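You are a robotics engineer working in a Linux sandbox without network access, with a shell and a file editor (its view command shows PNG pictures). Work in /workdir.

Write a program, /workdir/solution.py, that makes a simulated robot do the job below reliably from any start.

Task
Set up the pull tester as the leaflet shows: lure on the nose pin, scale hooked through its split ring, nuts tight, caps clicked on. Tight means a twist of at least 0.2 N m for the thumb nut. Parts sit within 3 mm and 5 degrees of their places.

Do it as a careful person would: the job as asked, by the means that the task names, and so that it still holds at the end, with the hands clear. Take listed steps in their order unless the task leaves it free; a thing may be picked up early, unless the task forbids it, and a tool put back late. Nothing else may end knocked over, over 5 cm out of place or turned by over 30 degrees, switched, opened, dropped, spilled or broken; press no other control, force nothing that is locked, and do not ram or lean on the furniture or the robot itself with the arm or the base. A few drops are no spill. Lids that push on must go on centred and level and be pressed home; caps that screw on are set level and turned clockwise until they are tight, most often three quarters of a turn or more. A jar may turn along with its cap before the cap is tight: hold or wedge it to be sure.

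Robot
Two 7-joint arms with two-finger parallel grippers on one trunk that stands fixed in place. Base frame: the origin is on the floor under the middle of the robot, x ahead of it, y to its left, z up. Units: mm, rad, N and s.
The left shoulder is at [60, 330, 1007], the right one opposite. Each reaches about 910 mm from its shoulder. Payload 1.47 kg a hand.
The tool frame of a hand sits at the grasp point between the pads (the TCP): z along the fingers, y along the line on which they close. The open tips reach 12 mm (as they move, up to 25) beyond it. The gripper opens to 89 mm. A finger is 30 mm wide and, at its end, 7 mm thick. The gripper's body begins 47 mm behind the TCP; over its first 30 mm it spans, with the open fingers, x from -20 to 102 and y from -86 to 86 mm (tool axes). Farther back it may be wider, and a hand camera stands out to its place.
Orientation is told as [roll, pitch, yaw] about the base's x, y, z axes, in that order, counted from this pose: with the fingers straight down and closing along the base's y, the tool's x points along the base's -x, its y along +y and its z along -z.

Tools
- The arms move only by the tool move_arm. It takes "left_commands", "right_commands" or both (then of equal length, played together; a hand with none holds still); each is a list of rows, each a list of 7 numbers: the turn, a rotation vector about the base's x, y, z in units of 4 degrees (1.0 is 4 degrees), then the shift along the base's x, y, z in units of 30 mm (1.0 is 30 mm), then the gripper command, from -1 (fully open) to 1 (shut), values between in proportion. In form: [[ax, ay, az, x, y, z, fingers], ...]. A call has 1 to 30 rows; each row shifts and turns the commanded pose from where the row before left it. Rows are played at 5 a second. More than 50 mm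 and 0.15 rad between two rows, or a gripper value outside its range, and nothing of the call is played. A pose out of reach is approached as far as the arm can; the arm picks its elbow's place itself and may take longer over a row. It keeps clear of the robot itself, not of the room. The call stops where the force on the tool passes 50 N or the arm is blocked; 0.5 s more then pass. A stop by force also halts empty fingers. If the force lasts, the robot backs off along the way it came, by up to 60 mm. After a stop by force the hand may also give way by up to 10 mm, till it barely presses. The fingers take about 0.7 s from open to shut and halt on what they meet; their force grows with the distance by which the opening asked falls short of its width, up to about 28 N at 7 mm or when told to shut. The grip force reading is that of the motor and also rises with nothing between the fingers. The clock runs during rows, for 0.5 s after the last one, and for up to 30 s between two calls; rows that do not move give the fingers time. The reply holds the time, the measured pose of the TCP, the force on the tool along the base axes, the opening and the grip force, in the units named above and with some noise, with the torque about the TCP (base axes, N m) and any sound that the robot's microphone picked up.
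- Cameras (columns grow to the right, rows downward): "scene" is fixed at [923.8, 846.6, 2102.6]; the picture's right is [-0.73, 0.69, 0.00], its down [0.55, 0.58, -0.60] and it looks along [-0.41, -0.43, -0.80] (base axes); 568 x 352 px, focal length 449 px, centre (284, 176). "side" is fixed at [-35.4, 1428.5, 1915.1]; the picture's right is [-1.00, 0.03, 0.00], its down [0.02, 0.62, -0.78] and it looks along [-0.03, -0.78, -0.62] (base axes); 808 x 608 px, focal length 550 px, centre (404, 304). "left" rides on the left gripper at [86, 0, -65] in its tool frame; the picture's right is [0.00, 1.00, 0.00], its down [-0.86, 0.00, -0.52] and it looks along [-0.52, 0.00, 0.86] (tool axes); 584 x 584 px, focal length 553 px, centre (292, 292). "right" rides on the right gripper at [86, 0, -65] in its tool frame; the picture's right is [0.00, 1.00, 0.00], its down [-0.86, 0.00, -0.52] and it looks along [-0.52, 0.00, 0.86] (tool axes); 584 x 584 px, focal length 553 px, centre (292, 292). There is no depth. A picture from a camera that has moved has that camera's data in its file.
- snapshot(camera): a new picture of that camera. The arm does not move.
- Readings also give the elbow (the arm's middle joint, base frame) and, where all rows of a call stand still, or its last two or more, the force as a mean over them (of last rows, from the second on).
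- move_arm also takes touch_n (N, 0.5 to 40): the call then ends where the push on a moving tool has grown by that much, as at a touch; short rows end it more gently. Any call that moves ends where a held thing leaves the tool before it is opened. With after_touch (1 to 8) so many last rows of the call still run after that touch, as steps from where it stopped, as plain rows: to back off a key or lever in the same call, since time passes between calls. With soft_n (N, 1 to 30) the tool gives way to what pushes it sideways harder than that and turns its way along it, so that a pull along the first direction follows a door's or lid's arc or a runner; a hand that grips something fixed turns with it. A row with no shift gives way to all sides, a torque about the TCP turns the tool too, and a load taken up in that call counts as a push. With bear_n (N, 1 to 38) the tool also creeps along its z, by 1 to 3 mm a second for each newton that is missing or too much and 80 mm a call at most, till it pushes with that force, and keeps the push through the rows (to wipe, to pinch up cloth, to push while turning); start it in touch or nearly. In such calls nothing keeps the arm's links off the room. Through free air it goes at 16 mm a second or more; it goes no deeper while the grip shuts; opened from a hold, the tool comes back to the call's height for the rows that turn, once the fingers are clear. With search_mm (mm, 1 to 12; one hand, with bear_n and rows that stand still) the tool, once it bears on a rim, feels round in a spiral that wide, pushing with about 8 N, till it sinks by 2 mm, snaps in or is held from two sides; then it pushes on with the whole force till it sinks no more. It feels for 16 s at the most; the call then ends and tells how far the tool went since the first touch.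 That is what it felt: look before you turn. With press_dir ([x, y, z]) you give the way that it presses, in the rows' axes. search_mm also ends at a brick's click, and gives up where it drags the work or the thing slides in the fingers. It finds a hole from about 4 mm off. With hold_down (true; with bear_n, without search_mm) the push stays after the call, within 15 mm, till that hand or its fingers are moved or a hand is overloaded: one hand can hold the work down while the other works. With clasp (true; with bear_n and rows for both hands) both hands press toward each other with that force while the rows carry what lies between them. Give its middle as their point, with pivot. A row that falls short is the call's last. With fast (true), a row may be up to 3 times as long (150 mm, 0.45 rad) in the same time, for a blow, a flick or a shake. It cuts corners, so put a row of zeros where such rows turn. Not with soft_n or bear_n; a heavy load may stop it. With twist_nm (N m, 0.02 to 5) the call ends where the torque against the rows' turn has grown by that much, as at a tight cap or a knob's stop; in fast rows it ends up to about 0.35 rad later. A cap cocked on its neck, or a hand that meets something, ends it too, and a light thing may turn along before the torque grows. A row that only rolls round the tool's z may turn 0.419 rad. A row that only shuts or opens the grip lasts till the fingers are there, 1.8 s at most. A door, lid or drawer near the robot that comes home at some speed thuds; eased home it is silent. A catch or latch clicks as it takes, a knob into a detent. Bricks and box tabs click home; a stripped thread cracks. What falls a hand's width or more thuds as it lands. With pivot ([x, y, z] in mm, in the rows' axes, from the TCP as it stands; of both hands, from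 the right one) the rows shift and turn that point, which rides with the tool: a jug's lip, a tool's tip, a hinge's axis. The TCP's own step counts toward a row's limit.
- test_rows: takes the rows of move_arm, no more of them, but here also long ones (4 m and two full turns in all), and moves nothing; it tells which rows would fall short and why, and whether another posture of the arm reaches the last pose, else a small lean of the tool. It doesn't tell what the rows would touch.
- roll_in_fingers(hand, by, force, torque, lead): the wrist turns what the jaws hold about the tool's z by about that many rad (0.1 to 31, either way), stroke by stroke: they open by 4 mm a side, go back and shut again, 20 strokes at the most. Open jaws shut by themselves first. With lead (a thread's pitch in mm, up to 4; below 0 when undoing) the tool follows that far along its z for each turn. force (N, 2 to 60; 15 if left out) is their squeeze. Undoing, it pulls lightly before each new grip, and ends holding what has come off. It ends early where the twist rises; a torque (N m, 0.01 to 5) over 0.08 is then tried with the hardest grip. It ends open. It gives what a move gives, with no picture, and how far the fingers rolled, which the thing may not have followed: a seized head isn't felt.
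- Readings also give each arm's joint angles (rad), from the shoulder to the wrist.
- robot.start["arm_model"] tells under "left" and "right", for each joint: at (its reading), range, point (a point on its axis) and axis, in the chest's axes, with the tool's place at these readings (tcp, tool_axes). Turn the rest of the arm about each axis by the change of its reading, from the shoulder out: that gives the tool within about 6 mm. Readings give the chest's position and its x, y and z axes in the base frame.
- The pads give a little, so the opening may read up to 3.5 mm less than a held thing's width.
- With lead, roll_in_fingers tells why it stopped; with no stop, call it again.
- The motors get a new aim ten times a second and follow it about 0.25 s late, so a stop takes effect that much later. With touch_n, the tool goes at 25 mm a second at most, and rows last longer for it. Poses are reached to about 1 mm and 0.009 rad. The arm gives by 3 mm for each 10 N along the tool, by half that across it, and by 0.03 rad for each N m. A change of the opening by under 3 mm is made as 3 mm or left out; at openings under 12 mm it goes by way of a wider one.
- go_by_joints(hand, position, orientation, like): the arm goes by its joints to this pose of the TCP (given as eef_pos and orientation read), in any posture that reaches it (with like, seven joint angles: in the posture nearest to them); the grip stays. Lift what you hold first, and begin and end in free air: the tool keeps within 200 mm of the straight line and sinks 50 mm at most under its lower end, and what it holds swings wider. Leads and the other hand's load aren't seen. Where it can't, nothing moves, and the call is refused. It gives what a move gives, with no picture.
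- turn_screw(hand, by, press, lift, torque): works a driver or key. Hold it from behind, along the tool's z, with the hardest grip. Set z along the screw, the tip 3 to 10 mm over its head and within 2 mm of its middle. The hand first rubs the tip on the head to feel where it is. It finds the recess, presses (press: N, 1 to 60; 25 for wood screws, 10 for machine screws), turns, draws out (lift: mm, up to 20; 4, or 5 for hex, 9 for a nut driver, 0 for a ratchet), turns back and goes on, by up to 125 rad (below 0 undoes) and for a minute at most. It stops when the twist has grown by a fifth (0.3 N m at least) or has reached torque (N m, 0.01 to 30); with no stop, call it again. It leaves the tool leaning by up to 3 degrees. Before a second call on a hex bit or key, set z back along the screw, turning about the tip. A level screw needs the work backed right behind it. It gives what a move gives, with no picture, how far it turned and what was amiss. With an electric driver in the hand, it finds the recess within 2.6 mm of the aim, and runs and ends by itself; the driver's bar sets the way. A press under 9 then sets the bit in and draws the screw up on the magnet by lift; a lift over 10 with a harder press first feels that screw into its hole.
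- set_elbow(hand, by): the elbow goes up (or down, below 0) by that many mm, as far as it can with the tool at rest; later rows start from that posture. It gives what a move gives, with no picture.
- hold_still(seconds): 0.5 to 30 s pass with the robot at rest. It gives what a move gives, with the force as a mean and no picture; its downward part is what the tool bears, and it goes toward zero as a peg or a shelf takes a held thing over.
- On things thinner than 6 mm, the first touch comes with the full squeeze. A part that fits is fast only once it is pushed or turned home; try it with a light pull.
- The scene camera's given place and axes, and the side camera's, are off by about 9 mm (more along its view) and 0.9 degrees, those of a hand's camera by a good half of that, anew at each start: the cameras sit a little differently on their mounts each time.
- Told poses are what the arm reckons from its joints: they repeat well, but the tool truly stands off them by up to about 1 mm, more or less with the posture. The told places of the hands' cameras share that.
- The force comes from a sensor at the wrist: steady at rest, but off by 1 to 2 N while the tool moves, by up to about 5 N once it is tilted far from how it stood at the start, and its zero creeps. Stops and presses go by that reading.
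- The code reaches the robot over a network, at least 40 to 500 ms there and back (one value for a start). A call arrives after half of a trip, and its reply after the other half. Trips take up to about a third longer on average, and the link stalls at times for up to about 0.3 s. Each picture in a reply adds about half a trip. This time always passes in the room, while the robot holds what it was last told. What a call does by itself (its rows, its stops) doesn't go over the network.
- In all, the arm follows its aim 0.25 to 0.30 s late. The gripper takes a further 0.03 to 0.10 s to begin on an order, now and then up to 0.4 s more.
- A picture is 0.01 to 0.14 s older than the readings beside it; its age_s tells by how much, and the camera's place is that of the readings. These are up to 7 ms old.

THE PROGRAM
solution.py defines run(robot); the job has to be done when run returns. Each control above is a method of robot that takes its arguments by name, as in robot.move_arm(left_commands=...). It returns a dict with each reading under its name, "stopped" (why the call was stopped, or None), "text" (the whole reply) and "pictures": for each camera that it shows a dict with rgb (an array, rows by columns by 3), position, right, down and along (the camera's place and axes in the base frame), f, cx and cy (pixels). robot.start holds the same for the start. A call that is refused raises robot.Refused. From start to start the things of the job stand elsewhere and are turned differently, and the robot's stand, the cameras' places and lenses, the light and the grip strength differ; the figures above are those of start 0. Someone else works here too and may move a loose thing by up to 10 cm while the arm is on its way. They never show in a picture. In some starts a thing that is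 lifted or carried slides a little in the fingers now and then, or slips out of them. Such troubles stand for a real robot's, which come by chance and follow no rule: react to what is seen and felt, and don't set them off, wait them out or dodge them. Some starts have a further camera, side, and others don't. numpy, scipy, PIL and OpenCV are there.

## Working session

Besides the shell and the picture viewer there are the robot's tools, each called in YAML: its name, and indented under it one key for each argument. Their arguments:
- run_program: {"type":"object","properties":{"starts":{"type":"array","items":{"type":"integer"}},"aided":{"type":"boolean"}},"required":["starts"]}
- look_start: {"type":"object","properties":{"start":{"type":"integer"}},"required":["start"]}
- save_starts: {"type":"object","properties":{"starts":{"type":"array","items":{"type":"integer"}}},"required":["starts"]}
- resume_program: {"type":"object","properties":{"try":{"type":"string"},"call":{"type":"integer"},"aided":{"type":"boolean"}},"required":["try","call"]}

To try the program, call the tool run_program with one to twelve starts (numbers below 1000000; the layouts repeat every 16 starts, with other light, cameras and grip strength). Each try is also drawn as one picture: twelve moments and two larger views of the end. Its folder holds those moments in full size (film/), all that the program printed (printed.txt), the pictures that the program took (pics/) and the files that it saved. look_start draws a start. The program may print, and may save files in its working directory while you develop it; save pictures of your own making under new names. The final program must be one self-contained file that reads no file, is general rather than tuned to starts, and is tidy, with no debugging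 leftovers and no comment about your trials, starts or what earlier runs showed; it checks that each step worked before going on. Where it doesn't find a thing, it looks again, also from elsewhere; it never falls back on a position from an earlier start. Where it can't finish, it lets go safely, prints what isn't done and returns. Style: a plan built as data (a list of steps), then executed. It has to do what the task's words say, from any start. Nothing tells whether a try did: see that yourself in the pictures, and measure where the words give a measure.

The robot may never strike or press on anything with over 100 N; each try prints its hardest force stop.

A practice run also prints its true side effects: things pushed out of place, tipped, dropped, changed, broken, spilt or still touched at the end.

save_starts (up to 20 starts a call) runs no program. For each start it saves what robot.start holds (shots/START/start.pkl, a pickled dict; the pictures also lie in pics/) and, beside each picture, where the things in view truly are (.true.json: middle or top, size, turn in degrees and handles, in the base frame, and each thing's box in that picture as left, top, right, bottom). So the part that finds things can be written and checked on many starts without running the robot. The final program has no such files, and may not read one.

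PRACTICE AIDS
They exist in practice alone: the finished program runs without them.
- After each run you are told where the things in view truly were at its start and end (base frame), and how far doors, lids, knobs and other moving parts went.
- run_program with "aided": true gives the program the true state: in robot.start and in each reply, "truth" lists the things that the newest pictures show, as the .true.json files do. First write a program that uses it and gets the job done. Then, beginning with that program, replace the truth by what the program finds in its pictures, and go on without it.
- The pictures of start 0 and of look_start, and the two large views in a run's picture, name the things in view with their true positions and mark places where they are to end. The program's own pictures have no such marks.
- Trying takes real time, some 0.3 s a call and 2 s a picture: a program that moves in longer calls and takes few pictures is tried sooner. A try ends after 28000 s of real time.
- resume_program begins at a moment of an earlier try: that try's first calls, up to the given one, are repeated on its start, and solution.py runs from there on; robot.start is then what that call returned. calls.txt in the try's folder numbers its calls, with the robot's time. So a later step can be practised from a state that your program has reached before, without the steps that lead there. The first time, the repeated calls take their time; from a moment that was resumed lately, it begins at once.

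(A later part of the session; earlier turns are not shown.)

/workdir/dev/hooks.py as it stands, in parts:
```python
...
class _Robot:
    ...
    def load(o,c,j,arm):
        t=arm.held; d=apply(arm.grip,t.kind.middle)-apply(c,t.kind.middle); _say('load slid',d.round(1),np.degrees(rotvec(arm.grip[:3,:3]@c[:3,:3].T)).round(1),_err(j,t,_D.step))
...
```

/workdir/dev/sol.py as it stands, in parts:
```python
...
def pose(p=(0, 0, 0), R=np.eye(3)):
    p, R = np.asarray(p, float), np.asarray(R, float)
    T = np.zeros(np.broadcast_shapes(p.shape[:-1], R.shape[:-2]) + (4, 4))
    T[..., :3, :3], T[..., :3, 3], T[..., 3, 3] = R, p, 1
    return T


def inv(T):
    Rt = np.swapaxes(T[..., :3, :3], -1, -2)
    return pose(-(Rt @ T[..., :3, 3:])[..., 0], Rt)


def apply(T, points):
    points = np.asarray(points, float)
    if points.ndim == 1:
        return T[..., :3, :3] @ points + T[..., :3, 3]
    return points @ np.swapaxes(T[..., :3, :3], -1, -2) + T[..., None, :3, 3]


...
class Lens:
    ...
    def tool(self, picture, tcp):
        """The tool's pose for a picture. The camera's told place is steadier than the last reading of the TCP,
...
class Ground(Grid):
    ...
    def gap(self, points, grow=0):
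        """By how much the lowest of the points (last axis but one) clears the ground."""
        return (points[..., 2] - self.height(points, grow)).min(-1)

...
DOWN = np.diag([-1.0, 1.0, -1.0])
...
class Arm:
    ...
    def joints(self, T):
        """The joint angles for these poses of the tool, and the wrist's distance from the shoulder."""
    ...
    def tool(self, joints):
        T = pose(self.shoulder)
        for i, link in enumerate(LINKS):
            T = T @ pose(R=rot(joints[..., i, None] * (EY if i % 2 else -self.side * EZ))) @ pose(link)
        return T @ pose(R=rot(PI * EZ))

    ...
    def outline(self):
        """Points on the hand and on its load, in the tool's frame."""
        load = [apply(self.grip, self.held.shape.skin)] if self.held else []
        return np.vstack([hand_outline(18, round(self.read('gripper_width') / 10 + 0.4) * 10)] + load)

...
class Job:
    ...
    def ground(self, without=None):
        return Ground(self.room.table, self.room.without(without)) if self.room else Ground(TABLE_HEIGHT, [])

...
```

View /tmp/o.png

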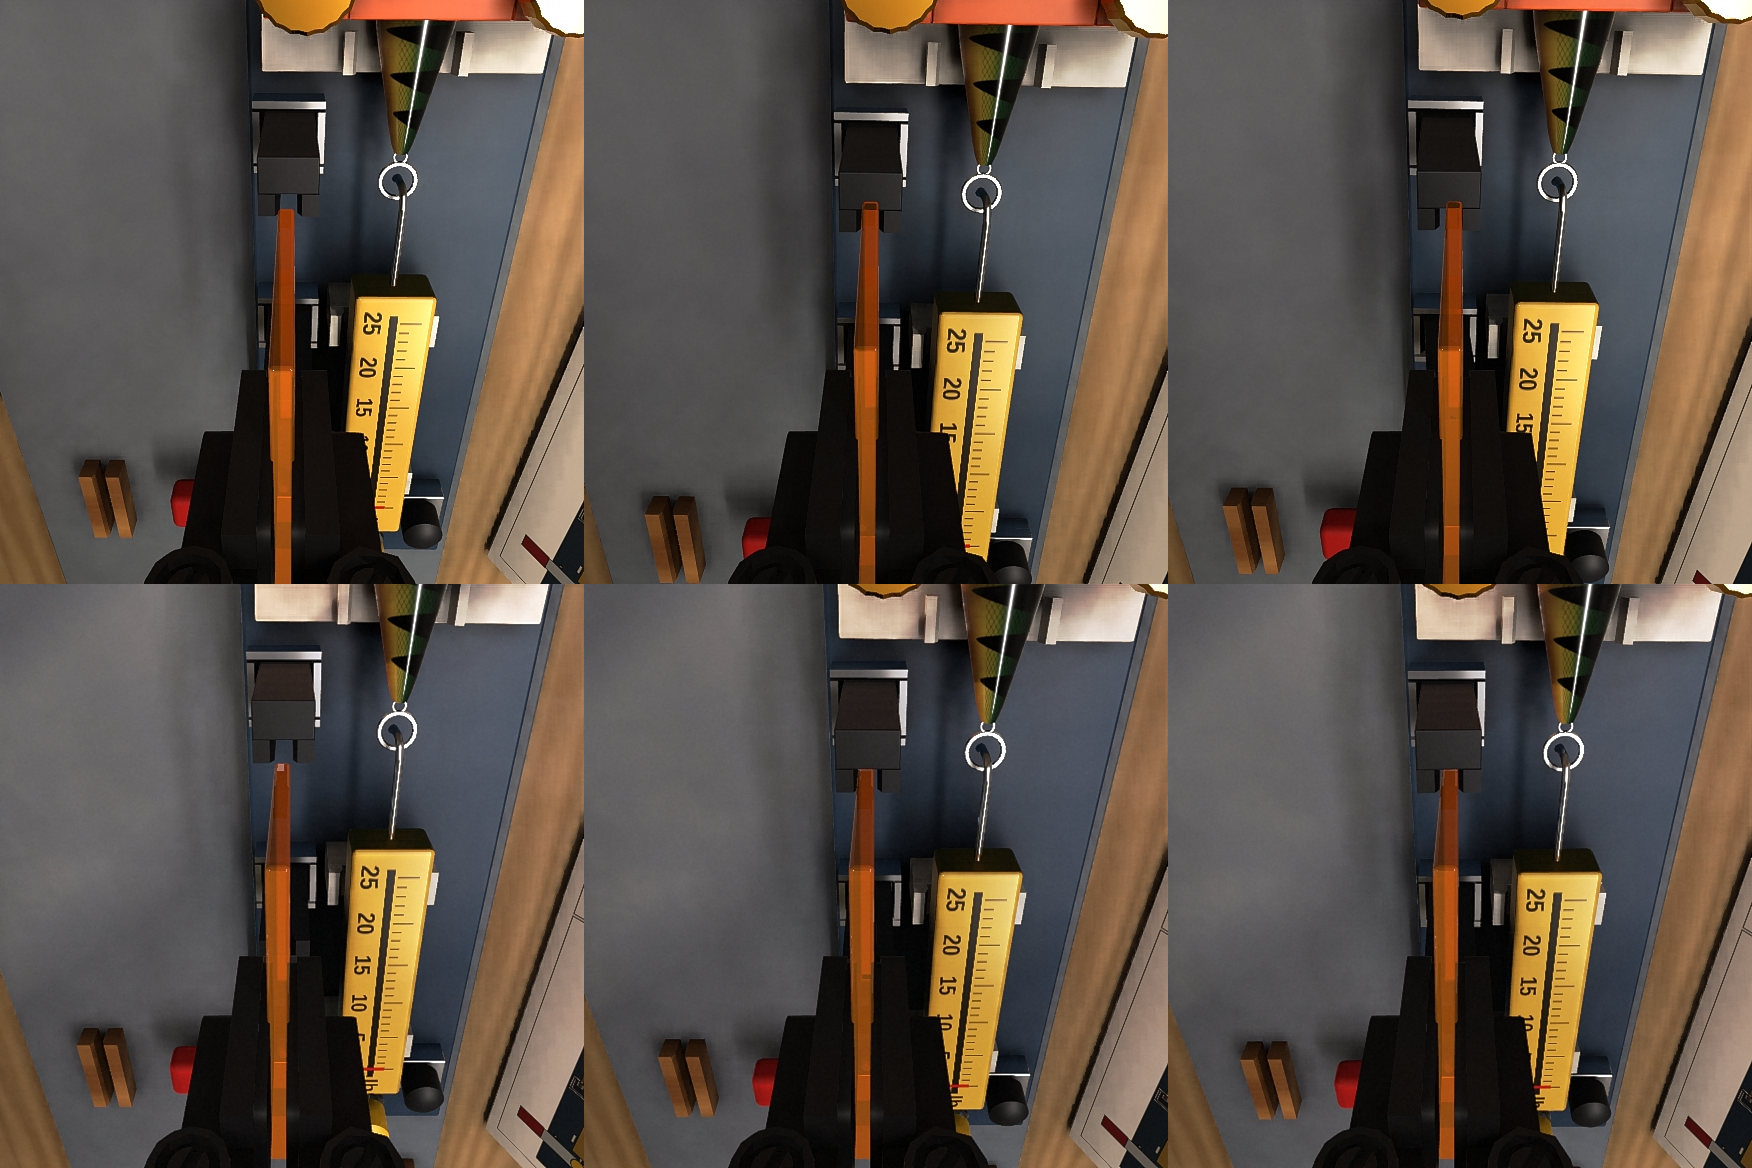

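```bash
cd /workdir; awk '$1>=528 && $1<=536' runs/015_start48/mycalls.txt | cut -c1-260; echo; grep -h -B3 -A3 "heard: snap" runs/015_start*/mylog.txt | grep "load slid\|snap\|sits" | sed 's/load slid.*off/off/' | cut -c1-110; sed -n 1,200p runs/015_start44/mylog.txt | grep -n "guard\|SETB\|FORGOT\|SWEEP\|=====\|thud" | cut -c1-150
```

```text
528 1032.0 mo r n1 {'touch_n': 6} [751.8, -139.8, 842.9] [0.002, 0.169, -2.358] F[-0.5, -0.1, -0.3] M[0.01, -0.07, -0.01] w18.7 27.5 
529 1035.0 mo r n11 {'touch_n': 4} [753.2, -139.4, 827.6] [-0.007, 0.173, -2.36] F[-0.5, 0.2, -0.1] M[-0.03, -0.07, -0.02] w18.7 27.6 stopped in row 11 (right hand): the force on the tool changed by as much as was asked; the commanded pose now lies on the row'
530 1036.0 mo r n1  [753.3, -139.4, 827.7] [-0.007, 0.173, -2.36] F[-0.7, 0.1, -0.3] M[-0.01, -0.08, -0.02] w18.7 27.7 
532 1039.0 mo r n10 {'touch_n': 12} [753.6, -139.5, 827.6] [-0.007, 0.173, -2.36] F[-0.8, -0.2, 0.7] M[-0.02, -0.02, -0.01] w18.7 28.1 stopped in row 7 (right hand): the force on the tool changed by as much as was asked; the commanded pose now lies on the row'
533 1040.2 mo r n1  [753.3, -139.2, 826.8] [-0.007, 0.173, -2.36] F[-0.4, 0.2, -0.3] M[-0.02, -0.05, -0.01] w27.5 0.0 heard: snap
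534 1042.5 mo r n7  [753.2, -139.1, 882.1] [-0.007, 0.173, -2.36] F[-0.4, 0.1, -0.7] M[-0.01, -0.05, -0.01] w27.5 0.0 
535 1044.2 mo r n1  [753.4, -139.1, 882.5] [-0.007, 0.173, -2.36] F[-0.4, 0.1, -0.5] M[-0.02, -0.04, -0.01] w88.4 0.1 
536 1046.2 go r n0  [726.7, -115.1, 911.1] [0.337, 0.218, -2.285] F[-0.3, 0.0, -0.6] M[-0.01, -0.05, 0.0] w88.4 0.0 

453 791s 105c  off [ 1.1  1.  17.9] [-0.4  0.   0. ]
457 796s 105c  off [ 0.6 -0.4  0.8] [ 0.  -0.4  0. ]
458 799s 105c    > heard: snap / stopped in row 8 (right hand): the force on the tool changed by as much as wa
467 810s 109c  sits? off [ 0.4 -0.3  0. ] [ 1.5  1.7 -0. ]
541 949s 137c  off [ 1.2 -0.2 18.5] [ 0.3 -0.2 -0. ]
545 954s 138c  off [ 0.6 -0.1  1. ] [ 0.4 -0.1 -0. ]
546 957s 138c    > heard: snap / stopped in row 8 (right hand): the force on the tool changed by as much as wa
555 968s 140c  sits? off [0.1 0.3 1.2] [ 0.9 -0.1  0. ]
461 857s 117c  off [ 0.2 -0.1 17. ] [ 0. -0. -0.]
465 863s 117c  off [0.3 0.2 0.6] [ 0.  -0.1 -0. ]
466 866s 117c    > heard: snap / stopped in row 8 (right hand): the force on the tool changed by as much as wa
475 878s 119c  sits? off [-0.1 -0.2 -0.5] [ 0.3 -0.4  0. ]
528 973s 134c  off [ 0.1 -0.1 19.3] [ 0.1 -0.1 -0. ]
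532 978s 134c  off [ 0.8 -0.1  1.4] [ 0.2 -0.2  0. ]
533 981s 134c    > heard: snap / stopped in row 8 (right hand): the force on the tool changed by as much as wa
542 993s 137c  sits? off [0.5 0.4 0.8] [ 0.3 -0.   0. ]
528 1092s 124c  off [-0.3  0.1 18.4] [-0.1 -0.3  0. ]
532 1098s 124c  off [0.3 0.  0.8] [-0.1  0.3 -0. ]
533 1101s 124c    > heard: snap / stopped in row 8 (right hand): the force on the tool changed by as much as w
542 1115s 127c  sits? off [ 0.1 -0.  -0. ] [-0.2 -0.1 -0. ]
632 1316s 160c  sits? off [0.6 0.2 2.1] [-0.1 -0.2 -0. ]
639 1336s 161c    > heard: snap
646 1346s 164c  sits? off [-0.9 -0.8 -0. ] [0.8 0.5 0. ]
446 748s 113c  off [-0.4  1.6 17.9] [-0.1 -0.2 -0. ]
450 753s 114c  off [ 1.3 -0.4  1. ] [0.2 0.5 0. ]
451 755s 114c    > heard: snap / stopped in row 7 (right hand): the force on the tool changed by as much as wa
460 766s 116c  sits? off [-0.1 -0.1 -0.1] [ 0.1  0.  -0. ]
535 906s 144c  off [ 0.1  1.7 19.7] [ 0.4 -0.4  0. ]
539 911s 144c  off [ 0.6 -0.5  1.6] [ 0.1 -0.3  0. ]
540 914s 144c    > heard: snap / stopped in row 9 (right hand): the force on the tool changed by as much as wa
549 925s 146c  sits? off [0.7 0.2 0.9] [-0.5 -0.6  0. ]
491 864s 128c  off [ 0.   0.4 17.5] [-0.1  0.4 -0. ]
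495 869s 128c  off [-0.1  0.1  0.7] [-0.3 -0.3 -0. ]
496 872s 128c    > heard: snap / stopped in row 8 (right hand): the force on the tool changed by as much as wa
505 883s 131c  sits? off [ 0.1  0.1 -0. ] [0.1 0.4 0. ]
554 967s 145c  off [-0.1 -0.8 18.8] [-0.1  0.3  0. ]
558 973s 145c  off [ 1.1 -0.1  1.7] [-0.1  0.3 -0. ]
559 975s 145c    > heard: snap / stopped in row 8 (right hand): the force on the tool changed by as much as wa
568 986s 148c  sits? off [ 0.9 -0.   0.8] [-0.  -0.2 -0. ]
488 1002s 124c  off [-1.3 -0.3 17.5] [ 0.2 -0.3  0. ]
492 1008s 125c  off [0.1 0.1 0.5] [0.2 0.1 0. ]
493 1012s 125c    > heard: snap / stopped in row 9 (left hand): the force on the tool changed by as much as wa
502 1026s 127c  sits? off [ 0.1 -0.1  0. ] [ 1.   0.1 -0. ]
601 1228s 160c  off [-0.7  0.3 18.7] [0.  0.3 0. ]
605 1234s 160c  off [-0.2 -0.4  2.1] [-0.4  0.2  0. ]
606 1238s 160c    > heard: snap / stopped in row 9 (left hand): the force on the tool changed by as much as wa
615 1251s 163c  sits? off [-0.4 -0.4  0.9] [-0.6  0.7  0. ]
502 1060s 184c  off [ 0.8  0.  16.9] [ 0.2 -0.6  0. ]
506 1067s 184c  off [ 0.5 -0.2 -0.3] [ 0.1  0.2 -0. ]
507 1070s 184c    > heard: snap / stopped in row 8 (right hand): the force on the tool changed by as much as w
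516 1084s 187c  sits? off [ 0.4 -0.  -0.4] [ 0.3 -0.4  0. ]
567 1194s 203c  off [-1.1 -2.7 18.1] [ 0.4  0.3 -0. ]
571 1201s 204c  off [0.7 0.9 1.4] [ 0.2  0.1 -0. ]
572 1204s 204c    > heard: snap / stopped in row 8 (right hand): the force on the tool changed by as much as w
581 1218s 207c  sits? off [0.7 0.5 1.3] [-0.7 -0.6 -0. ]
463 915s 116c  off [ 0.4  0.2 17.5] [ 0.2 -0.4 -0. ]
467 920s 116c  off [ 0.5 -0.8  0.5] [-0. -0. -0.]
468 923s 116c    > heard: snap / stopped in row 7 (right hand): the force on the tool changed by as much as wa
477 936s 119c  sits? off [-0.2  0.1  0. ] [-0.3 -0.3 -0. ]
527 1030s 134c  off [ 0.6 -0.4 18.4] [-0.2  0.1 -0. ]
531 1036s 134c  off [ 0.6 -0.1  1.9] [ 0.1 -0.  -0. ]
533 1040s 134c    > heard: snap
541 1051s 138c  sits? off [0.7 0.3 2. ] [ 0.  -0.3 -0. ]
7:54 98s 47c found guard [619.  -4. 781.] 1.0/0.58
15:54 98s 47c  ===== cradle
24:87 188s 54c  ===== lure
33:118 248s 60c  ===== bridge
37:132 278s 65c  SETBACK the bridge slipped out of the fingers
41:147 302s 71c   ===== lure
51:184 373s 82c  ===== far nut
65:333 668s 97c  ===== near nut
79:433 888s 111c  ===== lever
88:467 957s 119c  ===== pivot cap
97:502 1026s 127c  ===== scale
107:539 1108s 139c  ===== peg cap
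109:546 1120s 141c  FORGOT guard at [619.4  -4.5 781.2] tilt 0.2 /90 err [ 39.4 -47.5  29.2] dyaw 0 BAD
110:546 1120s 141c  FORGOT post at [625.  140.2 780. ] tilt 0.0 /90 err [-33.    6.2  22. ] dyaw 0 BAD
111:546 1120s 142c  found guard at [580.   42.7 751.6] tilt 90.1 /90 err [ 0.  -0.3 -0.4] dyaw 0 1.6/0.68
115:552 1138s 144c  SETBACK the peg cap is no longer where it was
119:570 1168s 149c   ===== lever
122:577 1180s 152c   ===== scale
133:615 1251s 163c  ===== left post
144:672 1379s 187c  ===== right post
155:729 1504s 208c  ===== guard
156:735 1516s 211c  refit guard at [580.5  43.  751.7] tilt 90.0 /90 err [ 0.5 -0.  -0.3] dyaw 0 moved 0.6
159:746 1546s 213c    > heard: thud / stopped in row 13 (right hand): the held thing left the tool; the commanded pose is now the measured one
160:746 1546s 213c  SETBACK the arm was stopped on its way
161:747 1548s 213c  SETBACK the guard slipped out of the fingers
163:756 1561s 216c  refit guard at [637.5  92.3 751.9] tilt 90.0 /90 err [-0.5  0.3 -0.1] dyaw 0 moved 155.6
164:762 1571s 219c  refit guard at [637.7  92.6 751.9] tilt 90.0 /90 err [-0.3  0.6 -0.1] dyaw 0 moved 0.4
165:762 1571s 219c   ===== left post
168:768 1582s 224c   ===== right post
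171:781 1608s 232c  refit guard at [637.8  92.4 751.5] tilt 90.0 /90 err [-0.2  0.4 -0.5] dyaw 0 moved 0.5
172:781 1608s 232c  SETBACK no grasp fits the guard where it lies
173:788 1620s 234c  refit guard at [637.8  92.6 751.7] tilt 90.0 /90 err [-0.2  0.6 -0.3] dyaw 0 moved 0.3
174:788 1620s 235c  SETBACK no grasp fits the guard where it lies
175:794 1629s 237c  refit guard at [638.   92.5 751.9] tilt 90.0 /90 err [-0.   0.5 -0.1] dyaw 0 moved 0.3
176:794 1629s 237c  SETBACK the guard can be neither gripped nor pushed free
177:800 1638s 239c  refit guard at [638.1  92.5 751.8] tilt 90.0 /90 err [ 0.1  0.5 -0.2] dyaw 0 moved 0.1
178:800 1638s 239c   ===== left post
181:806 1647s 243c   ===== right post
184:818 1669s 249c  refit guard at [637.9  92.7 751.5] tilt 90.0 /90 err [-0.1  0.7 -0.5] dyaw 0 moved 0.4
185:818 1669s 249c  SETBACK no grasp fits the guard where it lies
186:824 1679s 251c  refit guard at [637.9  92.5 751.6] tilt 90.0 /90 err [-0.1  0.5 -0.4] dyaw 0 moved 0.2
187:824 1679s 251c  SETBACK no grasp fits the guard where it lies
188:824 1679s 251c  FAILED guard dev: too many setbacks
189:824 1679s 251c  ===== lever
192:830 1688s 258c  ===== scale
```

```bash
cd /workdir; sed -n 97,120p runs/015_start44/mylog.txt | cut -c1-170; awk '$1>=500 && $1<=546' runs/015_start44/mycalls.txt | cut -c1-200; cd dev; ./x <<'EOF'
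r=Run('015_start44',560)
for n in sorted(r.V):
    if n>430: print(n,[(x['name'][-5:],x['centre'],x['tilt']) for x in r.V[n]['truth'] if 'guard' in x['name']])
EOF
```

```text
502 1026s 127c  ===== scale
510 1042s 131c  refit scale at [ 821.  -219.3  762.3] tilt 5.9 /6 err [ 0.  -0.3  1.3] dyaw -0 moved 0.3
510 1042s 133c  carry right w 28 lean 55>60 tip [  0.  -45.4  22.7] last
515 1058s 134c  confirm True [-0.2  0.5 -0.5]
520 1070s 134c  REFUSED go_by_joints it found no way there; nothing moved
526 1087s 135c  bed moved [-0.53 -0.53 -0.04  0.17] now [755.86 142.82 764.52]
526 1087s 135c  load slid [-0.7  0.1  1.1] [0.2 1.  0.2] off [ 0.6  1.5 24.3] [ 1.2  0.3 -0.2]
530 1094s 136c  load slid [0.3 0.  0. ] [-0.   0.7 -0. ] off [-0.1  0.5 -0.3] [ 0.8 -0.3 -0. ]
539 1108s 139c  refit scale at [756.1  96.4 787.2] tilt 0.1 /0 err [ 0.1  0.4 -0.8] dyaw 0 moved 1.0
539 1108s 139c  sits? off [ 0.7 -0.1  0.5] [ 0.   0.1 -0.7]
539 1108s 139c  ===== peg cap
546 1120s 141c  refit peg cap at [530.9  20.1 747.9] tilt 0.0 /0 err [-0.1  0.1 -0.1] dyaw 0 moved 0.6
546 1120s 141c  FORGOT guard at [619.4  -4.5 781.2] tilt 0.2 /90 err [ 39.4 -47.5  29.2] dyaw 0 BAD
546 1120s 141c  FORGOT post at [625.  140.2 780. ] tilt 0.0 /90 err [-33.    6.2  22. ] dyaw 0 BAD
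546 1120s 142c  found guard at [580.   42.7 751.6] tilt 90.1 /90 err [ 0.  -0.3 -0.4] dyaw 0 1.6/0.68
546 1120s 142c  found post at [657.9 133.  758.2] tilt 90.0 /90 err [-0.1 -1.   0.2] dyaw 0 1.6/0.73
546 1120s 143c  carry left w 19 lean -20>-20 tip [9.8 0.  9.4] last
552 1138s 144c  confirm False [-0.2  0.1 -0.2]
552 1138s 144c  SETBACK the peg cap is no longer where it was
561 1154s 145c  LOST peg cap [531.  20. 747.]
564 1158s 147c  refit peg cap at [522.9 119.  747.8] tilt 0.0 /0 err [-0.1 -0.  -0.2] dyaw 0 moved 99.0
570 1168s 149c  refit peg cap at [522.7 118.9 748.2] tilt 0.0 /0 err [-0.3 -0.1  0.2] dyaw 0 moved 0.4
570 1168s 149c   ===== lever
577 1180s 152c   refit lever at [729.7  12.  784.5] tilt 0.7 /0 err [ 0.7  0.  -0.5] dyaw -0 moved 0.5
500 1024.9 go l n0  [732.5, 0.8, 881.4] [-0.476, 0.391, 2.161] F[-0.2, 0.5, -0.1] M[-0.11, 0.04, 0.0] w88.9 0.0 
501 1026.0 mo l n1  [732.6, 1.0, 881.3] [-0.475, 0.393, 2.162] F[-0.1, 0.3, -0.2] M[-0.08, 0.04, 0.01] w88.9 0.1 
503 1031.2 go l n0  [726.5, -187.6, 883.0] [0.384, 0.892, -2.841] F[-0.1, 0.2, 0.0] M[-0.09, 0.07, 0.05] w88.9 0.1 
504 1032.6 mo l n1  [726.5, -187.3, 883.0] [0.384, 0.892, -2.843] F[-0.1, 0.2, 0.0] M[-0.09, 0.08, 0.05] w88.9 0.3 
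506 1037.1 go l n0  [389.2, 390.2, 1086.6] [0.0, 0.003, -3.138] F[0.3, 0.3, 0.0] M[-0.05, 0.08, -0.01] w88.9 0.0 
507 1038.2 mo l n1  [389.5, 390.0, 1086.5] [0.0, 0.003, -3.138] F[0.1, 0.1, 0.0] M[-0.01, 0.05, -0.02] w88.9 0.1 
508 1041.1 go r n0  [810.7, -273.4, 906.6] [-0.413, 0.3, 3.017] F[0.0, 0.0, 0.1] M[-0.03, -0.01, 0.02] w88.9 0.1 
509 1042.3 mo r n1  [810.5, -273.7, 906.7] [-0.414, 0.302, 3.016] F[0.1, 0.1, 0.0] M[-0.04, 0.01, 0.01] w88.9 0.1 
511 1051.2 go r n0  [780.7, -163.8, 934.5] [-0.089, 0.957, 2.082] F[-0.4, -0.2, -0.2] M[0.01, -0.07, 0.1] w88.9 0.1 
512 1053.3 go r n0  [780.6, -163.9, 886.0] [-0.087, 0.957, 2.082] F[0.0, -0.1, -0.1] M[0.01, -0.03, 0.06] w88.9 0.0 
513 1055.2 mo r n1  [780.7, -164.0, 884.7] [-0.087, 0.956, 2.084] F[0.0, -0.2, -0.1] M[0.01, -0.04, 0.06] w88.9 0.0 
514 1058.3 mo r n2 {'touch_n': 6} [780.3, -163.4, 829.3] [-0.099, 0.96, 2.072] F[-0.3, -0.5, -0.2] M[0.03, -0.05, 0.11] w88.9 0.0 
516 1060.5 mo r n1  [780.3, -163.4, 829.5] [-0.099, 0.96, 2.072] F[-0.3, -0.5, -0.1] M[0.04, -0.05, 0.12] w36.4 0.2 
517 1063.5 mo r n10 {'touch_n': 5} [780.3, -163.4, 798.9] [-0.148, 0.955, 2.032] F[-0.2, -0.2, 0.1] M[0.04, -0.02, 0.08] w36.4 0.1 
518 1064.8 mo r n1  [780.4, -163.6, 799.0] [-0.156, 0.948, 2.026] F[0.0, -0.7, -0.1] M[-0.01, -0.08, 0.12] w28.1 24.1 
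519 1068.0 mo r n10  [780.6, -163.1, 910.1] [-0.147, 0.951, 2.035] F[-0.3, -0.2, -1.3] M[0.04, -0.03, 0.08] w28.1 24.1 
520 1070.3 go r n0  [659.9, -162.4, 1040.5] [-0.148, 0.951, 2.034] F[0.2, -0.1, -1.4] M[0.03, 0.01, 0.03] w28.1 23.6 
521 1077.5 mo r n30  [593.5, 1.8, 969.5] [-0.456, 0.482, -2.173] F[0.7, 0.7, -1.0] M[-0.17, 0.06, 0.05] w28.1 23.9 
522 1080.2 mo r n8  [636.8, 24.6, 1024.9] [-0.002, 1.046, -1.581] F[0.2, -0.1, -0.7] M[-0.13, 0.03, 0.04] w28.1 23.4 
523 1082.7 go r n0  [754.8, 26.3, 895.9] [0.0, 1.047, -1.578] F[0.5, 0.0, -0.7] M[-0.13, 0.04, 0.08] w28.1 23.7 
524 1083.8 mo r n1  [755.0, 25.8, 895.9] [0.0, 1.047, -1.579] F[0.4, -0.1, -0.9] M[-0.12, 0.03, 0.06] w28.1 23.7 
525 1086.8 mo r n2 {'touch_n': 6} [755.6, 26.1, 843.3] [0.0, 1.047, -1.579] F[0.2, 0.1, -0.6] M[-0.15, 0.03, 0.04] w28.1 23.9 
527 1089.0 mo r n1 {'touch_n': 6} [755.8, 24.9, 842.1] [0.004, 1.023, -1.563] F[0.1, 0.2, -0.7] M[-0.15, 0.02, 0.03] w28.1 23.5 
528 1092.3 mo r n12 {'touch_n': 4} [754.9, 25.3, 819.7] [0.018, 1.028, -1.56] F[-0.1, -0.4, 1.4] M[0.06, 0.05, 0.06] w28.1 23.8 
529 1093.5 mo r n1  [754.8, 25.3, 819.7] [0.018, 1.028, -1.56] F[0.2, 0.0, 2.3] M[0.06, 0.06, 0.05] w28.1 23.9 
531 1095.8 mo r n1  [755.1, 25.2, 818.5] [0.018, 1.028, -1.562] F[0.3, 0.3, 0.3] M[-0.09, 0.03, 0.04] w37.1 0.1 
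532 1098.4 mo r n8  [755.1, 25.3, 882.1] [0.016, 1.028, -1.564] F[0.2, 0.1, 0.3] M[-0.07, 0.03, 0.03] w37.1 0.0 
533 1100.2 mo r n1  [755.2, 25.2, 882.1] [0.018, 1.028, -1.562] F[0.1, 0.2, 0.3] M[-0.08, 0.02, 0.02] w88.9 0.0 
534 1102.2 go r n0  [726.9, 0.2, 908.1] [0.384, 0.894, -1.268] F[0.1, 0.5, 0.1] M[-0.09, 0.02, 0.01] w88.9 0.1 
535 1103.4 mo r n1  [727.2, 0.1, 907.6] [0.38, 0.894, -1.269] F[0.2, 0.2, 0.2] M[-0.08, 0.02, 0.02] w88.9 0.1 
537 1106.8 go r n0  [697.3, 84.7, 930.8] [0.417, 0.299, -1.444] F[0.1, 0.0, -0.1] M[-0.01, 0.02, 0.01] w88.9 0.0 
538 1107.9 mo r n1  [697.1, 84.8, 930.8] [0.416, 0.3, -1.442] F[0.3, 0.1, 0.2] M[-0.04, 0.05, 0.01] w88.9 0.1 
540 1112.8 go r n0  [530.5, 29.6, 859.6] [0.002, 0.094, -1.572] F[0.0, 0.4, 0.2] M[-0.07, 0.01, 0.0] w88.9 0.1 
541 1113.9 mo r n1  [531.0, 29.7, 859.5] [-0.002, 0.091, -1.573] F[0.3, 0.4, 0.2] M[-0.07, 0.05, -0.01] w88.9 0.2 
543 1117.3 go r n0  [410.6, -78.8, 992.0] [0.0, 0.993, -1.571] F[0.4, 0.2, 0.3] M[-0.08, 0.04, 0.05] w88.9 0.0 
544 1119.2 go r n0  [531.5, -79.0, 860.6] [-0.005, 0.993, -1.572] F[0.3, 0.0, 0.2] M[-0.07, 0.03, 0.04] w88.9 0.0 
545 1120.3 mo r n1  [531.1, -78.7, 860.9] [-0.002, 0.993, -1.571] F[0.0, 0.1, 0.2] M[-0.06, 0.01, 0.01] w88.9 0.1 
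433 [(' post', [625.0, 140.0, 780.0], 0), (' post', [555.0, -264.0, 748.0], 90), ('guard', [620.0, -5.0, 781.0], 0)]
436 [(' post', [625.0, 140.0, 780.0], 0), (' post', [555.0, -264.0, 748.0], 90), ('guard', [620.0, -5.0, 781.0], 0)]
440 [(' post', [625.0, 140.0, 780.0], 0), (' post', [555.0, -264.0, 748.0], 90), ('guard', [620.0, -5.0, 781.0], 0)]
446 [(' post', [625.0, 140.0, 780.0], 0), (' post', [555.0, -264.0, 748.0], 90), ('guard', [620.0, -5.0, 781.0], 0)]
454 [(' post', [625.0, 140.0, 780.0], 0), (' post', [555.0, -264.0, 748.0], 90), ('guard', [620.0, -5.0, 781.0], 0)]
458 [(' post', [625.0, 140.0, 780.0], 0), (' post', [555.0, -264.0, 748.0], 90), ('guard', [620.0, -5.0, 781.0], 0)]
464 [(' post', [625.0, 140.0, 780.0], 0), (' post', [555.0, -264.0, 748.0], 90), ('guard', [620.0, -5.0, 781.0], 0)]
467 [(' post', [625.0, 140.0, 780.0], 0), (' post', [555.0, -264.0, 748.0], 90), ('guard', [620.0, -5.0, 781.0], 0)]
470 [(' post', [625.0, 140.0, 780.0], 0), (' post', [555.0, -264.0, 748.0], 90), ('guard', [620.0, -5.0, 781.0], 0)]
474 [(' post', [625.0, 140.0, 780.0], 0), (' post', [555.0, -264.0, 748.0], 90), ('guard', [620.0, -5.0, 781.0], 0)]
480 [(' post', [626.0, 140.0, 780.0], 0), (' post', [555.0, -264.0, 748.0], 90), ('guard', [620.0, -5.0, 781.0], 0)]
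488 [(' post', [658.0, 134.0, 758.0], 90), (' post', [555.0, -264.0, 748.0], 90), ('guard', [620.0, -5.0, 781.0], 0)]
492 [(' post', [658.0, 134.0, 758.0], 90), (' post', [555.0, -264.0, 748.0], 90), ('guard', [620.0, -5.0, 781.0], 0)]
499 [(' post', [658.0, 134.0, 758.0], 90), (' post', [555.0, -264.0, 748.0], 90), ('guard', [620.0, -5.0, 781.0], 0)]
502 [(' post', [658.0, 134.0, 758.0], 90), (' post', [555.0, -264.0, 748.0], 90), ('guard', [620.0, -5.0, 781.0], 0)]
505 [(' post', [658.0, 134.0, 758.0], 90), (' post', [555.0, -264.0, 748.0], 90), ('guard', [620.0, -5.0, 781.0], 0)]
510 [(' post', [658.0, 134.0, 758.0], 90), (' post', [555.0, -264.0, 748.0], 90), ('guard', [620.0, -5.0, 781.0], 0)]
515 [(' post', [658.0, 134.0, 758.0], 90), (' post', [555.0, -264.0, 748.0], 90), ('guard', [620.0, -5.0, 781.0], 0)]
526 [(' post', [658.0, 134.0, 758.0], 90), (' post', [555.0, -264.0, 748.0], 90), ('guard', [580.0, 43.0, 752.0], 90)]
530 [(' post', [658.0, 134.0, 758.0], 90), (' post', [555.0, -264.0, 748.0], 90), ('guard', [580.0, 43.0, 752.0], 90)]
536 [(' post', [658.0, 134.0, 758.0], 90), (' post', [555.0, -264.0, 748.0], 90), ('guard', [580.0, 43.0, 752.0], 90)]
539 [(' post', [658.0, 134.0, 758.0], 90), (' post', [555.0, -264.0, 748.0], 90), ('guard', [580.0, 43.0, 752.0], 90)]
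542 [(' post', [658.0, 134.0, 758.0], 90), (' post', [555.0, -264.0, 748.0], 90), ('guard', [580.0, 43.0, 752.0], 90)]
546 [(' post', [658.0, 134.0, 758.0], 90), (' post', [555.0, -264.0, 748.0], 90), ('guard', [580.0, 43.0, 752.0], 90)]
552 [(' post', [658.0, 134.0, 758.0], 90), (' post', [555.0, -264.0, 748.0], 90), ('guard', [580.0, 43.0, 752.0], 90)]
558 [(' post', [658.0, 134.0, 758.0], 90), (' post', [555.0, -264.0, 748.0], 90), ('guard', [580.0, 43.0, 752.0], 90)]
561 [(' post', [658.0, 134.0, 758.0], 90), (' post', [555.0, -264.0, 748.0], 90), ('guard', [580.0, 43.0, 752.0], 90)]
```

```bash
cd /workdir; head -c 1500 runs/015_start44/calls.txt; sed -n '519,524p' runs/015_start44/calls.txt | cut -c1-600; ls runs/015_start44 runs/015_start44/film; sed -n 88,97p runs/015_start44/mylog.txt | cut -c1-170;  awk '$1>=474 && $1<=488' runs/015_start44/mycalls.txt | cut -c1-200
```

```text
1 4.0 s go_by_joints
2 5.1 s move_arm
3 8.7 s go_by_joints
4 9.8 s move_arm
5 10.2 s snapshot
6 13.2 s go_by_joints
7 15.1 s move_arm
8 15.5 s snapshot
9 17.6 s go_by_joints
10 18.8 s move_arm
11 19.1 s snapshot
12 21.3 s go_by_joints
13 22.4 s move_arm
14 22.8 s snapshot
15 25.4 s go_by_joints
16 26.5 s move_arm
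17 29.2 s go_by_joints
18 30.3 s move_arm
19 30.7 s snapshot
20 33.7 s go_by_joints
21 35.6 s move_arm
22 36.0 s snapshot
23 38.1 s go_by_joints
24 39.2 s move_arm
25 39.5 s snapshot
26 42.6 s go_by_joints
27 44.5 s move_arm
28 44.9 s snapshot
29 52.1 s go_by_joints
30 53.2 s move_arm
31 53.6 s snapshot
32 56.8 s go_by_joints
33 58.0 s move_arm
34 58.3 s snapshot
35 64.1 s go_by_joints
36 65.2 s move_arm
37 65.6 s snapshot
38 69.0 s go_by_joints
39 70.1 s move_arm
40 70.4 s snapshot
41 73.8 s go_by_joints
42 74.9 s move_arm
43 77.6 s go_by_joints
44 78.7 s move_arm
45 79.0 s snapshot
46 82.5 s go_by_joints
47 83.6 s move_arm
48 84.0 s snapshot
49 87.9 s go_by_joints
50 89.1 s move_arm
51 89.5 s snapshot
52 96.6 s go_by_joints
53 97.7 s move_arm
54 98.2 s snapshot
55 130.8 s go_by_joints
56 132.8 s move_arm
57 133.3 s snapshot
58 135.2 s go_by_joints
59 137.2 s go_by_joints
60 138.3 s move_arm
61 138.7 s snapshot
62 141.9 s go_by_joints
63 144.5 s go_by_joints
64 145.7 s move_arm
65 149.4 s move_arm
66 149.8 s snapshot
67 151.4 s move_arm
68 154.3 s move_arm
69 156.2 s move_arm
70 159.1 s move_arm
71 161.0 s go_by_joints
72 162.1 s move_arm
73 164.4 s move_arm
74 164.519 1068.0 s move_arm
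520 1070.3 s go_by_joints
521 1077.5 s move_arm
522 1080.2 s move_arm
523 1082.7 s go_by_joints
524 1083.8 s move_arm
runs/015_start44:
calls.txt
events.pkl
film
film.png
mycalls.txt
mylog.txt
pics
printed.txt
solution.py

runs/015_start44/film:
00_0s.png
01_44s.png
02_84s.png
03_175s.png
04_280s.png
05_389s.png
06_596s.png
07_781s.png
08_965s.png
09_1189s.png
10_1407s.png
11_1709s.png
467 957s 119c  ===== pivot cap
474 968s 121c  refit pivot cap at [666.1 162.2 757.9] tilt 0.0 /0 err [ 0.1  0.2 -0.1] dyaw 0 moved 0.6
474 968s 123c  carry left w 19 lean 30>30 tip [-9.3  0.  10.8] last
488 1002s 124c  bed moved [ 0.8   0.39 -0.01 -0.05] now [756.11 143.35 764.47]
488 1002s 124c  load slid [-0.7 -0.2  0.1] [-0.1 -0.3 -0. ] off [-1.3 -0.3 17.5] [ 0.2 -0.3  0. ]
492 1008s 125c  load slid [-0.2  0.   0.2] [-0.1 -0.2 -0. ] off [0.1 0.1 0.5] [0.2 0.1 0. ]
493 1012s 125c    > heard: snap / stopped in row 9 (left hand): the force on the tool changed by as much as was asked; the commanded pose now lies on the row's line, as f
502 1026s 127c  refit pivot cap at [785.7  13.1 784.6] tilt 1.0 /0 err [ 0.7  0.1 -0.4] dyaw 0 moved 0.9
502 1026s 127c  sits? off [ 0.1 -0.1  0. ] [ 1.   0.1 -0. ]
502 1026s 127c  ===== scale
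475 974.3 go r n0  [389.8, -389.1, 1087.5] [-0.002, -0.003, -3.142] F[0.2, 0.3, 0.0] M[-0.05, 0.03, -0.01] w88.9 0.0 
476 976.2 mo r n1  [389.7, -389.1, 1087.4] [-0.002, -0.004, 3.142] F[0.1, 0.3, 0.0] M[-0.05, 0.02, -0.01] w88.9 0.1 
477 979.4 go l n0  [665.7, 165.2, 883.3] [0.002, 0.522, 1.682] F[0.6, 0.4, -0.1] M[0.01, 0.11, -0.03] w88.9 0.0 
478 980.5 mo l n1  [665.9, 165.3, 884.0] [0.0, 0.522, 1.684] F[0.2, 0.3, 0.1] M[0.03, 0.07, -0.01] w88.9 0.0 
479 984.2 mo l n2 {'touch_n': 6} [665.7, 164.8, 817.5] [0.003, 0.524, 1.684] F[-0.7, 0.7, 3.9] M[-0.03, 0.24, -0.05] w88.9 0.2 
481 986.6 mo l n1  [665.4, 165.6, 815.0] [0.0, 0.525, 1.681] F[0.1, 0.3, 0.0] M[0.03, 0.05, 0.0] w28.1 0.0 
482 989.5 mo l n10 {'touch_n': 5} [666.7, 164.7, 783.9] [0.0, 0.527, 1.681] F[-0.2, 0.5, 2.7] M[-0.04, 0.06, 0.02] w28.1 0.3 
483 990.8 mo l n1  [666.0, 165.0, 783.3] [0.002, 0.52, 1.681] F[-0.7, 1.4, 3.3] M[-0.1, 0.09, -0.02] w18.7 24.0 
484 993.7 mo l n10  [666.3, 164.1, 888.0] [0.002, 0.519, 1.681] F[0.1, 0.5, -0.1] M[0.0, 0.05, -0.01] w18.7 23.6 
485 998.0 go l n0  [781.6, 12.4, 889.0] [0.0, 0.52, 3.14] F[-0.5, 0.4, -0.5] M[-0.11, -0.03, 0.0] w18.7 24.4 
486 999.1 mo l n1  [781.7, 12.8, 888.9] [0.002, 0.52, 3.14] F[-0.4, 0.2, -0.2] M[-0.08, 0.0, 0.02] w18.7 23.1 
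487 1002.4 mo l n2 {'touch_n': 6} [781.9, 12.7, 828.0] [0.002, 0.52, 3.14] F[0.0, 0.4, 0.0] M[-0.1, 0.08, 0.01] w18.7 24.1 
```

```bash
cd /workdir/dev; ./x <<'EOF'
r=Run('015_start44',560)
e,j,V,t=r.load('hand',526)
arm=j.arms[1]
def P(p,o): return pose(p,Rotation.from_euler('xyz',o).as_matrix()@DOWN)
S=[P([780.6, -163.1, 910.1],[-0.147, 0.951, 2.035]),P([659.9, -162.4, 1040.5],[-0.148, 0.951, 2.034]),P([636.8, 24.6, 1024.9],[-0.002, 1.046, -1.581]),P([754.8, 26.3, 895.9],[0.0, 1.047, -1.578])]
arm.held=t; arm.grip=inv(V[0].tool)@t.T
arm.readings={'right_gripper_width':28.}
Q=arm.joints(np.array(S))[0]; print(Q)
g=j.ground(t)
for a,b in zip(Q,Q[1:]):
    path=arm.tool(np.linspace(a,b,16)); pts=apply(path,arm.outline())
    for T,p in zip(path,pts):
        k=p[:,2].argmin(); print(T[:3,3].round(),'low',p[k].round(),k,'gap %.0f'%g.gap(p,20))
    print()
EOF
```

```text
[[ 0.47  0.94  0.    1.04 -1.05  1.2   1.93]
 [ 0.57  0.4   0.    1.56 -1.01  1.3   1.96]
 [ 0.29  0.48  0.    1.53  1.18  1.11 -1.84]
 [ 0.24  1.15  0.    0.78  1.13  1.19 -1.77]]
[ 781. -163.  910.] low [ 873. -294.  855.] 137 gap 109
[ 774. -161.  920.] low [ 866. -292.  866.] 137 gap 120
[ 768. -160.  931.] low [ 860. -291.  876.] 137 gap 130
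[ 761. -159.  941.] low [ 853. -289.  886.] 137 gap 140
[ 754. -158.  950.] low [ 846. -288.  896.] 137 gap 149
[ 746. -157.  960.] low [ 839. -288.  905.] 137 gap 159
[ 739. -156.  969.] low [ 831. -287.  915.] 137 gap 168
[ 731. -156.  978.] low [ 823. -287.  924.] 137 gap 177
[ 723. -156.  987.] low [ 815. -287.  932.] 137 gap 186
[ 714. -156.  996.] low [ 806. -287.  941.] 137 gap 195
[ 706. -157. 1004.] low [ 798. -287.  949.] 137 gap 203
[ 697. -157. 1012.] low [ 789. -288.  957.] 137 gap 216
[ 688. -158. 1019.] low [ 780. -289.  965.] 137 gap 224
[ 679. -159. 1027.] low [ 771. -290.  972.] 137 gap 232
[ 669. -161. 1034.] low [ 762. -292.  979.] 137 gap 239
[ 660. -162. 1041.] low [ 752. -293.  986.] 137 gap 245

[ 660. -162. 1041.] low [ 752. -293.  986.] 137 gap 245
[ 647. -160. 1014.] low [ 736. -282.  938.] 137 gap 198
[ 634. -153.  991.] low [ 718. -262.  893.] 137 gap 153
[ 621. -144.  972.] low [ 698. -235.  853.] 137 gap 103
[ 609. -131.  956.] low [ 678. -202.  819.] 137 gap 69
[ 598. -115.  945.] low [ 657. -162.  793.] 137 gap 43
[590. -98. 937.] low [ 638. -117.  776.] 137 gap 26
[583. -80. 934.] low [621. -70. 769.] 137 gap -1
[580. -61. 934.] low [608. -23. 772.] 137 gap -40
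[579. -43. 939.] low [598.  24. 785.] 137 gap -28
[581. -26. 947.] low [593.  67. 806.] 137 gap 26
[587. -10. 958.] low [593. 105. 834.] 137 gap 80
[595.   4. 971.] low [598. 137. 867.] 137 gap 57
[607.  14. 988.] low [607. 162. 905.] 137 gap 95
[ 621.   21. 1006.] low [621. 179. 945.] 137 gap 142
[ 637.   25. 1025.] low [638. 189. 985.] 137 gap 178

[ 637.   25. 1025.] low [638. 189. 985.] 137 gap 178
[ 648.   26. 1019.] low [649. 190. 979.] 137 gap 172
[ 658.   27. 1013.] low [660. 192. 972.] 137 gap 168
[ 669.   28. 1006.] low [670. 193. 966.] 137 gap 190
[678.  29. 998.] low [680. 194. 958.] 137 gap 183
[688.  30. 991.] low [689. 194. 951.] 137 gap 173
[697.  31. 983.] low [698. 195. 943.] 137 gap 165
[705.  31. 974.] low [706. 195. 934.] 137 gap 150
[713.  31. 965.] low [714. 195. 925.] 137 gap 141
[721.  31. 956.] low [722. 195. 916.] 137 gap 132
[728.  31. 947.] low [729. 195. 907.] 137 gap 114
[734.  30. 937.] low [735. 194. 897.] 137 gap 96
[740.  29. 927.] low [741. 194. 887.] 137 gap 86
[746.  29. 917.] low [747. 193. 877.] 137 gap 76
[751.  28. 906.] low [752. 192. 866.] 137 gap 66
[755.  26. 896.] low [756. 191. 856.] 137 gap 55
```

```bash
cd /workdir; sed -n '/===== cradle/,/===== bridge/p' runs/015_start31/mylog.txt | cut -c1-170; echo; sed -n '/===== lure/,/===== bridge/p' runs/015_start40/mylog.txt | cut -c1-170; echo; sed -n '/===== peg cap/,/===== left post/p' runs/015_start31/mylog.txt | cut -c1-170; grep -h "BAD\|FORGOT\|LOST\|SWEEP\|REFUSED\|FIND BED" runs/015_start{22,26,31,48,37,40,45}/mylog.txt | cut -c1-150
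```

```text
54 100s 43c  ===== cradle
60 139s 46c  refit cradle at [754.5 375.2 758.3] tilt 0.0 /0 err [-0.5  0.2  0.3] dyaw 0 moved 0.5
60 139s 46c  carry left w 56 lean 10>10 tip [-0.2  0.   7. ] last
68 158s 47c    > stopped in row 10 (left hand): the held thing left the tool; the commanded pose is now the measured one
68 158s 47c  SETBACK the cradle slipped out of the fingers
77 170s 49c  refit cradle at [750.3 375.4 758.6] tilt 0.0 /0 err [0.3 0.4 0.6] dyaw 0 moved 97.1
83 180s 51c  refit cradle at [750.5 375.5 758.6] tilt 0.1 /0 err [0.5 0.5 0.6] dyaw 0 moved 0.2
83 180s 51c  carry left w 56 lean 10>10 tip [-0.2  0.   7. ] last
95 205s 53c  bed moved [-0.96  1.05 -0.08 -0.46] now [753.38  93.68 764.16]
95 205s 53c  load slid [-0.   0.2  0.2] [-0.3 -0.1 -0.3] off [ 0.  -0.9 58.7] [-0.7 -0.   0.7]
98 229s 53c    > the left tool went since the first touch: [-1.0, -0.8, -0.5]
100 230s 53c  bed moved [ 0.02  0.09 -0.04  0.34] now [753.4   93.77 764.12]
100 230s 53c  load slid [-0.1  0.  -0.6] [-0.2  0.  -0.3] off [-0.6 -1.  -0.5] [-0.3  0.3  0.3]
109 245s 54c  bed moved [ 0.71 -0.51  0.04  0.39] now [754.11  93.26 764.16]
109 245s 55c  refit cradle at [753.1 200.  772.3] tilt 0.2 /0 err [0.1 0.  0.3] dyaw -0 moved 0.3
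109 245s 56c  sits? off [-0.6 -0.2 -0.4] [ 0.   0.2 -0.2]
109 245s 56c  ===== lure
115 256s 58c  refit lure at [649.7 212.9 759.6] tilt 1.1 /0 err [-0.3  0.9  0.6] dyaw -0 moved 1.1
115 256s 58c  carry left w 27.6 lean -1>-0 tip [ 0. 23. -2.] last
121 270s 59c  SETBACK the fingers did not get round the lure
130 283s 61c  refit lure at [649.6 213.2 759. ] tilt 1.2 /0 err [-0.4  1.2  0. ] dyaw 0 moved 0.1
130 283s 61c  FORGOT bridge at [603.9 223.4 763.3] tilt 0.1 /0 err [-9.1 28.4  0.3] dyaw -0 BAD
130 283s 62c  found bridge at [613.3 195.1 763.4] tilt 0.2 /0 err [0.3 0.1 0.4] dyaw 0 1.6/0.69
130 283s 62c  SETBACK no grasp fits the lure where it lies
138 297s 64c  refit lure at [650.3 213.  759.9] tilt 0.2 /0 err [0.3 1.  0.9] dyaw 0 moved 1.1
138 297s 66c  SHOVE left lean 0 [[623.0, 273.0, 776.0], [640.0, 243.0, 776.0]]
153 331s 68c  bed moved [-0.61 -0.54 -0.29 -0.06] now [753.97  93.21 764.24]
153 331s 68c  refit lure at [655.6 204.9 759.2] tilt 0.4 /0 err [-0.4 -0.1  0.2] dyaw -0 moved 13.0
153 331s 69c  carry left w 27.6 lean -0>0 tip [ 0. 23. -2.] last
165 357s 70c  bed moved [-0.57  0.26 -0.33 -0.16] now [753.4   93.46 763.91]
165 357s 70c  load slid [ 0.2  0.2 -0.1] [ 2.4 -0.3 -0.5] off [-0.2 -0.3 17. ] [ 0.2 -2.5  0.7]
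169 363s 71c  load slid [0.1 0.1 0. ] [ 1.8 -0.2 -0.2] off [-0.7 -1.1  0.6] [ 0.2 -1.8 -0.1]
178 378s 72c  bed moved [ 0.24 -0.24  0.53  0.16] now [753.6   93.11 764.3 ]
178 378s 73c  refit lure at [752.  196.8 785.4] tilt 1.2 /0 err [-1.  -0.2  0.4] dyaw -0 moved 0.6
178 378s 73c  sits? off [-1.1 -0.6  0.1] [-0.  -1.2 -0.4]
178 378s 73c  ===== bridge

87 158s 51c  ===== lure
94 167s 53c  refit lure at [619.6 143.4 759.3] tilt 0.9 /0 err [-0.4  0.4  0.3] dyaw 0 moved 0.3
94 167s 54c  carry left w 27.6 lean -10>-10 tip [ 0.  23.1 -0.3] last
98 180s 54c  SETBACK the hand met something on its way
108 191s 56c  refit lure at [619.5 143.6 759.4] tilt 0.5 /0 err [-0.5  0.6  0.4] dyaw 0 moved 0.3
108 191s 57c  carry left w 27.6 lean -10>-10 tip [ 0.  23.1 -0.3] last
117 208s 57c    > stopped in row 8 (left hand): the held thing left the tool; the commanded pose is now the measured one
117 208s 57c  SETBACK the lure slipped out of the fingers
126 218s 59c  refit lure at [607.8 141.3 759.5] tilt 1.6 /0 err [-0.2  0.3  0.5] dyaw 0 moved 70.1
132 225s 62c  refit lure at [608.  141.3 759.6] tilt 0.7 /0 err [-0.   0.3  0.6] dyaw 0 moved 0.2
132 225s 62c  carry left w 27.6 lean 10>10 tip [ 0.  23.3 -1. ] last
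144 247s 63c  bed moved [-0.53  0.02 -0.02 -0.13] now [704.26  43.11 764.89]
144 247s 63c  load slid [0.1 0.2 1.4] [-0.5  0.4  0.1] off [ 0.3  0.4 15. ] [ 0.4 -0.4 -0.2]
148 252s 64c  bed moved [-1.34 -0.51  0.02 -0.36] now [702.92  42.61 764.91]
148 252s 64c  load slid [-0.3  0.   0.4] [ 1.  -0.3  0.1] off [0.4 0.  1. ] [-0.4  0.9  0.3]
157 264s 65c  bed moved [1.73 0.56 0.01 0.43] now [704.66  43.15 764.92]
157 264s 67c  refit lure at [701.6 146.9 785.6] tilt 2.4 /0 err [-0.4  0.9  0.6] dyaw 0 moved 2.9
157 264s 67c  sits? off [-3.  -0.6 -0.3] [-0.1 -2.4 -1.7]
157 264s 67c  carry left w 27.6 lean -10>-10 tip [ 0.  23.1 -0.3] last
169 285s 69c  load slid [ 0.5 -0.3 -0.1] [ 3.   0.2 -0.5] off [ 0.3  0.6 16.7] [ 0.4  3.3 -0.1]
173 290s 69c  load slid [ 0.1  0.  -0.3] [-0.7  0.   0.2] off [ 0.2  0.1 -0. ] [ 0.3 -0.6 -0.3]
182 302s 71c  bed moved [-0.14  0.25 -0.14 -0.2 ] now [704.69  43.17 764.71]
182 302s 71c  refit lure at [705.2 146.5 785.2] tilt 1.4 /0 err [0.2 0.5 0.2] dyaw -0 moved 1.1
182 302s 71c  sits? off [ 0.2 -1.  -0.5] [ 0.  -1.4  0.2]
182 302s 71c  ===== bridge

598 1243s 152c  ===== peg cap
604 1255s 154c  refit peg cap at [532.6  60.2 747.7] tilt 0.0 /0 err [-0.4  0.2 -0.3] dyaw 0 moved 0.4
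604 1255s 155c  carry right w 19 lean 20>20 tip [-9.8  0.   9.4] last
618 1291s 157c  bed moved [ 0.18  0.56 -0.04  0.11] now [753.78  93.18 764.56]
618 1291s 157c  load slid [ 0.1  0.1 -0.3] [-0. -0. -0.] off [-0.5 -1.1 19.4] [-0.1 -0.1  0. ]
622 1298s 157c  load slid [ 0.2 -0.  -0.2] [ 0.1 -0.1  0. ] off [0.4 0.2 2.1] [-0.   0.1  0. ]
632 1316s 160c  refit peg cap at [755.5 -37.1 805.6] tilt 0.2 /0 err [ 0.5 -0.1 -0.4] dyaw 0 moved 0.3
632 1316s 160c  sits? off [0.6 0.2 2.1] [-0.1 -0.2 -0. ]
632 1316s 160c  PRESS
638 1334s 161c    > 
639 1336s 161c    > heard: snap
646 1346s 164c  refit peg cap at [753.8 -38.2 803.5] tilt 0.9 /0 err [-0.2 -0.2  0.5] dyaw 0 moved 2.9
646 1346s 164c  sits? off [-0.9 -0.8 -0. ] [0.8 0.5 0. ]
646 1346s 164c  ===== left post
408 709s 94c  refit lever at [ 485.5 -318.3  760.2] tilt 0.0 /31 err [ 0.5 -4.3 -3.8] dyaw 1 BAD moved 10.4
698 1248s 181c  LOST guard [ 640. -217.  888.]
757 1350s 206c  refit guard at [ 668.8 -132.8  809. ] tilt 0.0 /0 err [-0.2  2.2  0. ] dyaw 0 BAD moved 1.4
130 283s 61c  FORGOT bridge at [603.9 223.4 763.3] tilt 0.1 /0 err [-9.1 28.4  0.3] dyaw -0 BAD
491 1008s 116c  REFUSED go_by_joints it found no way there; nothing moved
54 100s 92c  SWEEP ['bridge']
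463 954s 165c  FORGOT post at [ 583.6 -180.1  760.9] tilt 91.4 /0 err [-16.4 -14.1 -19.1] dyaw 95 BAD
```

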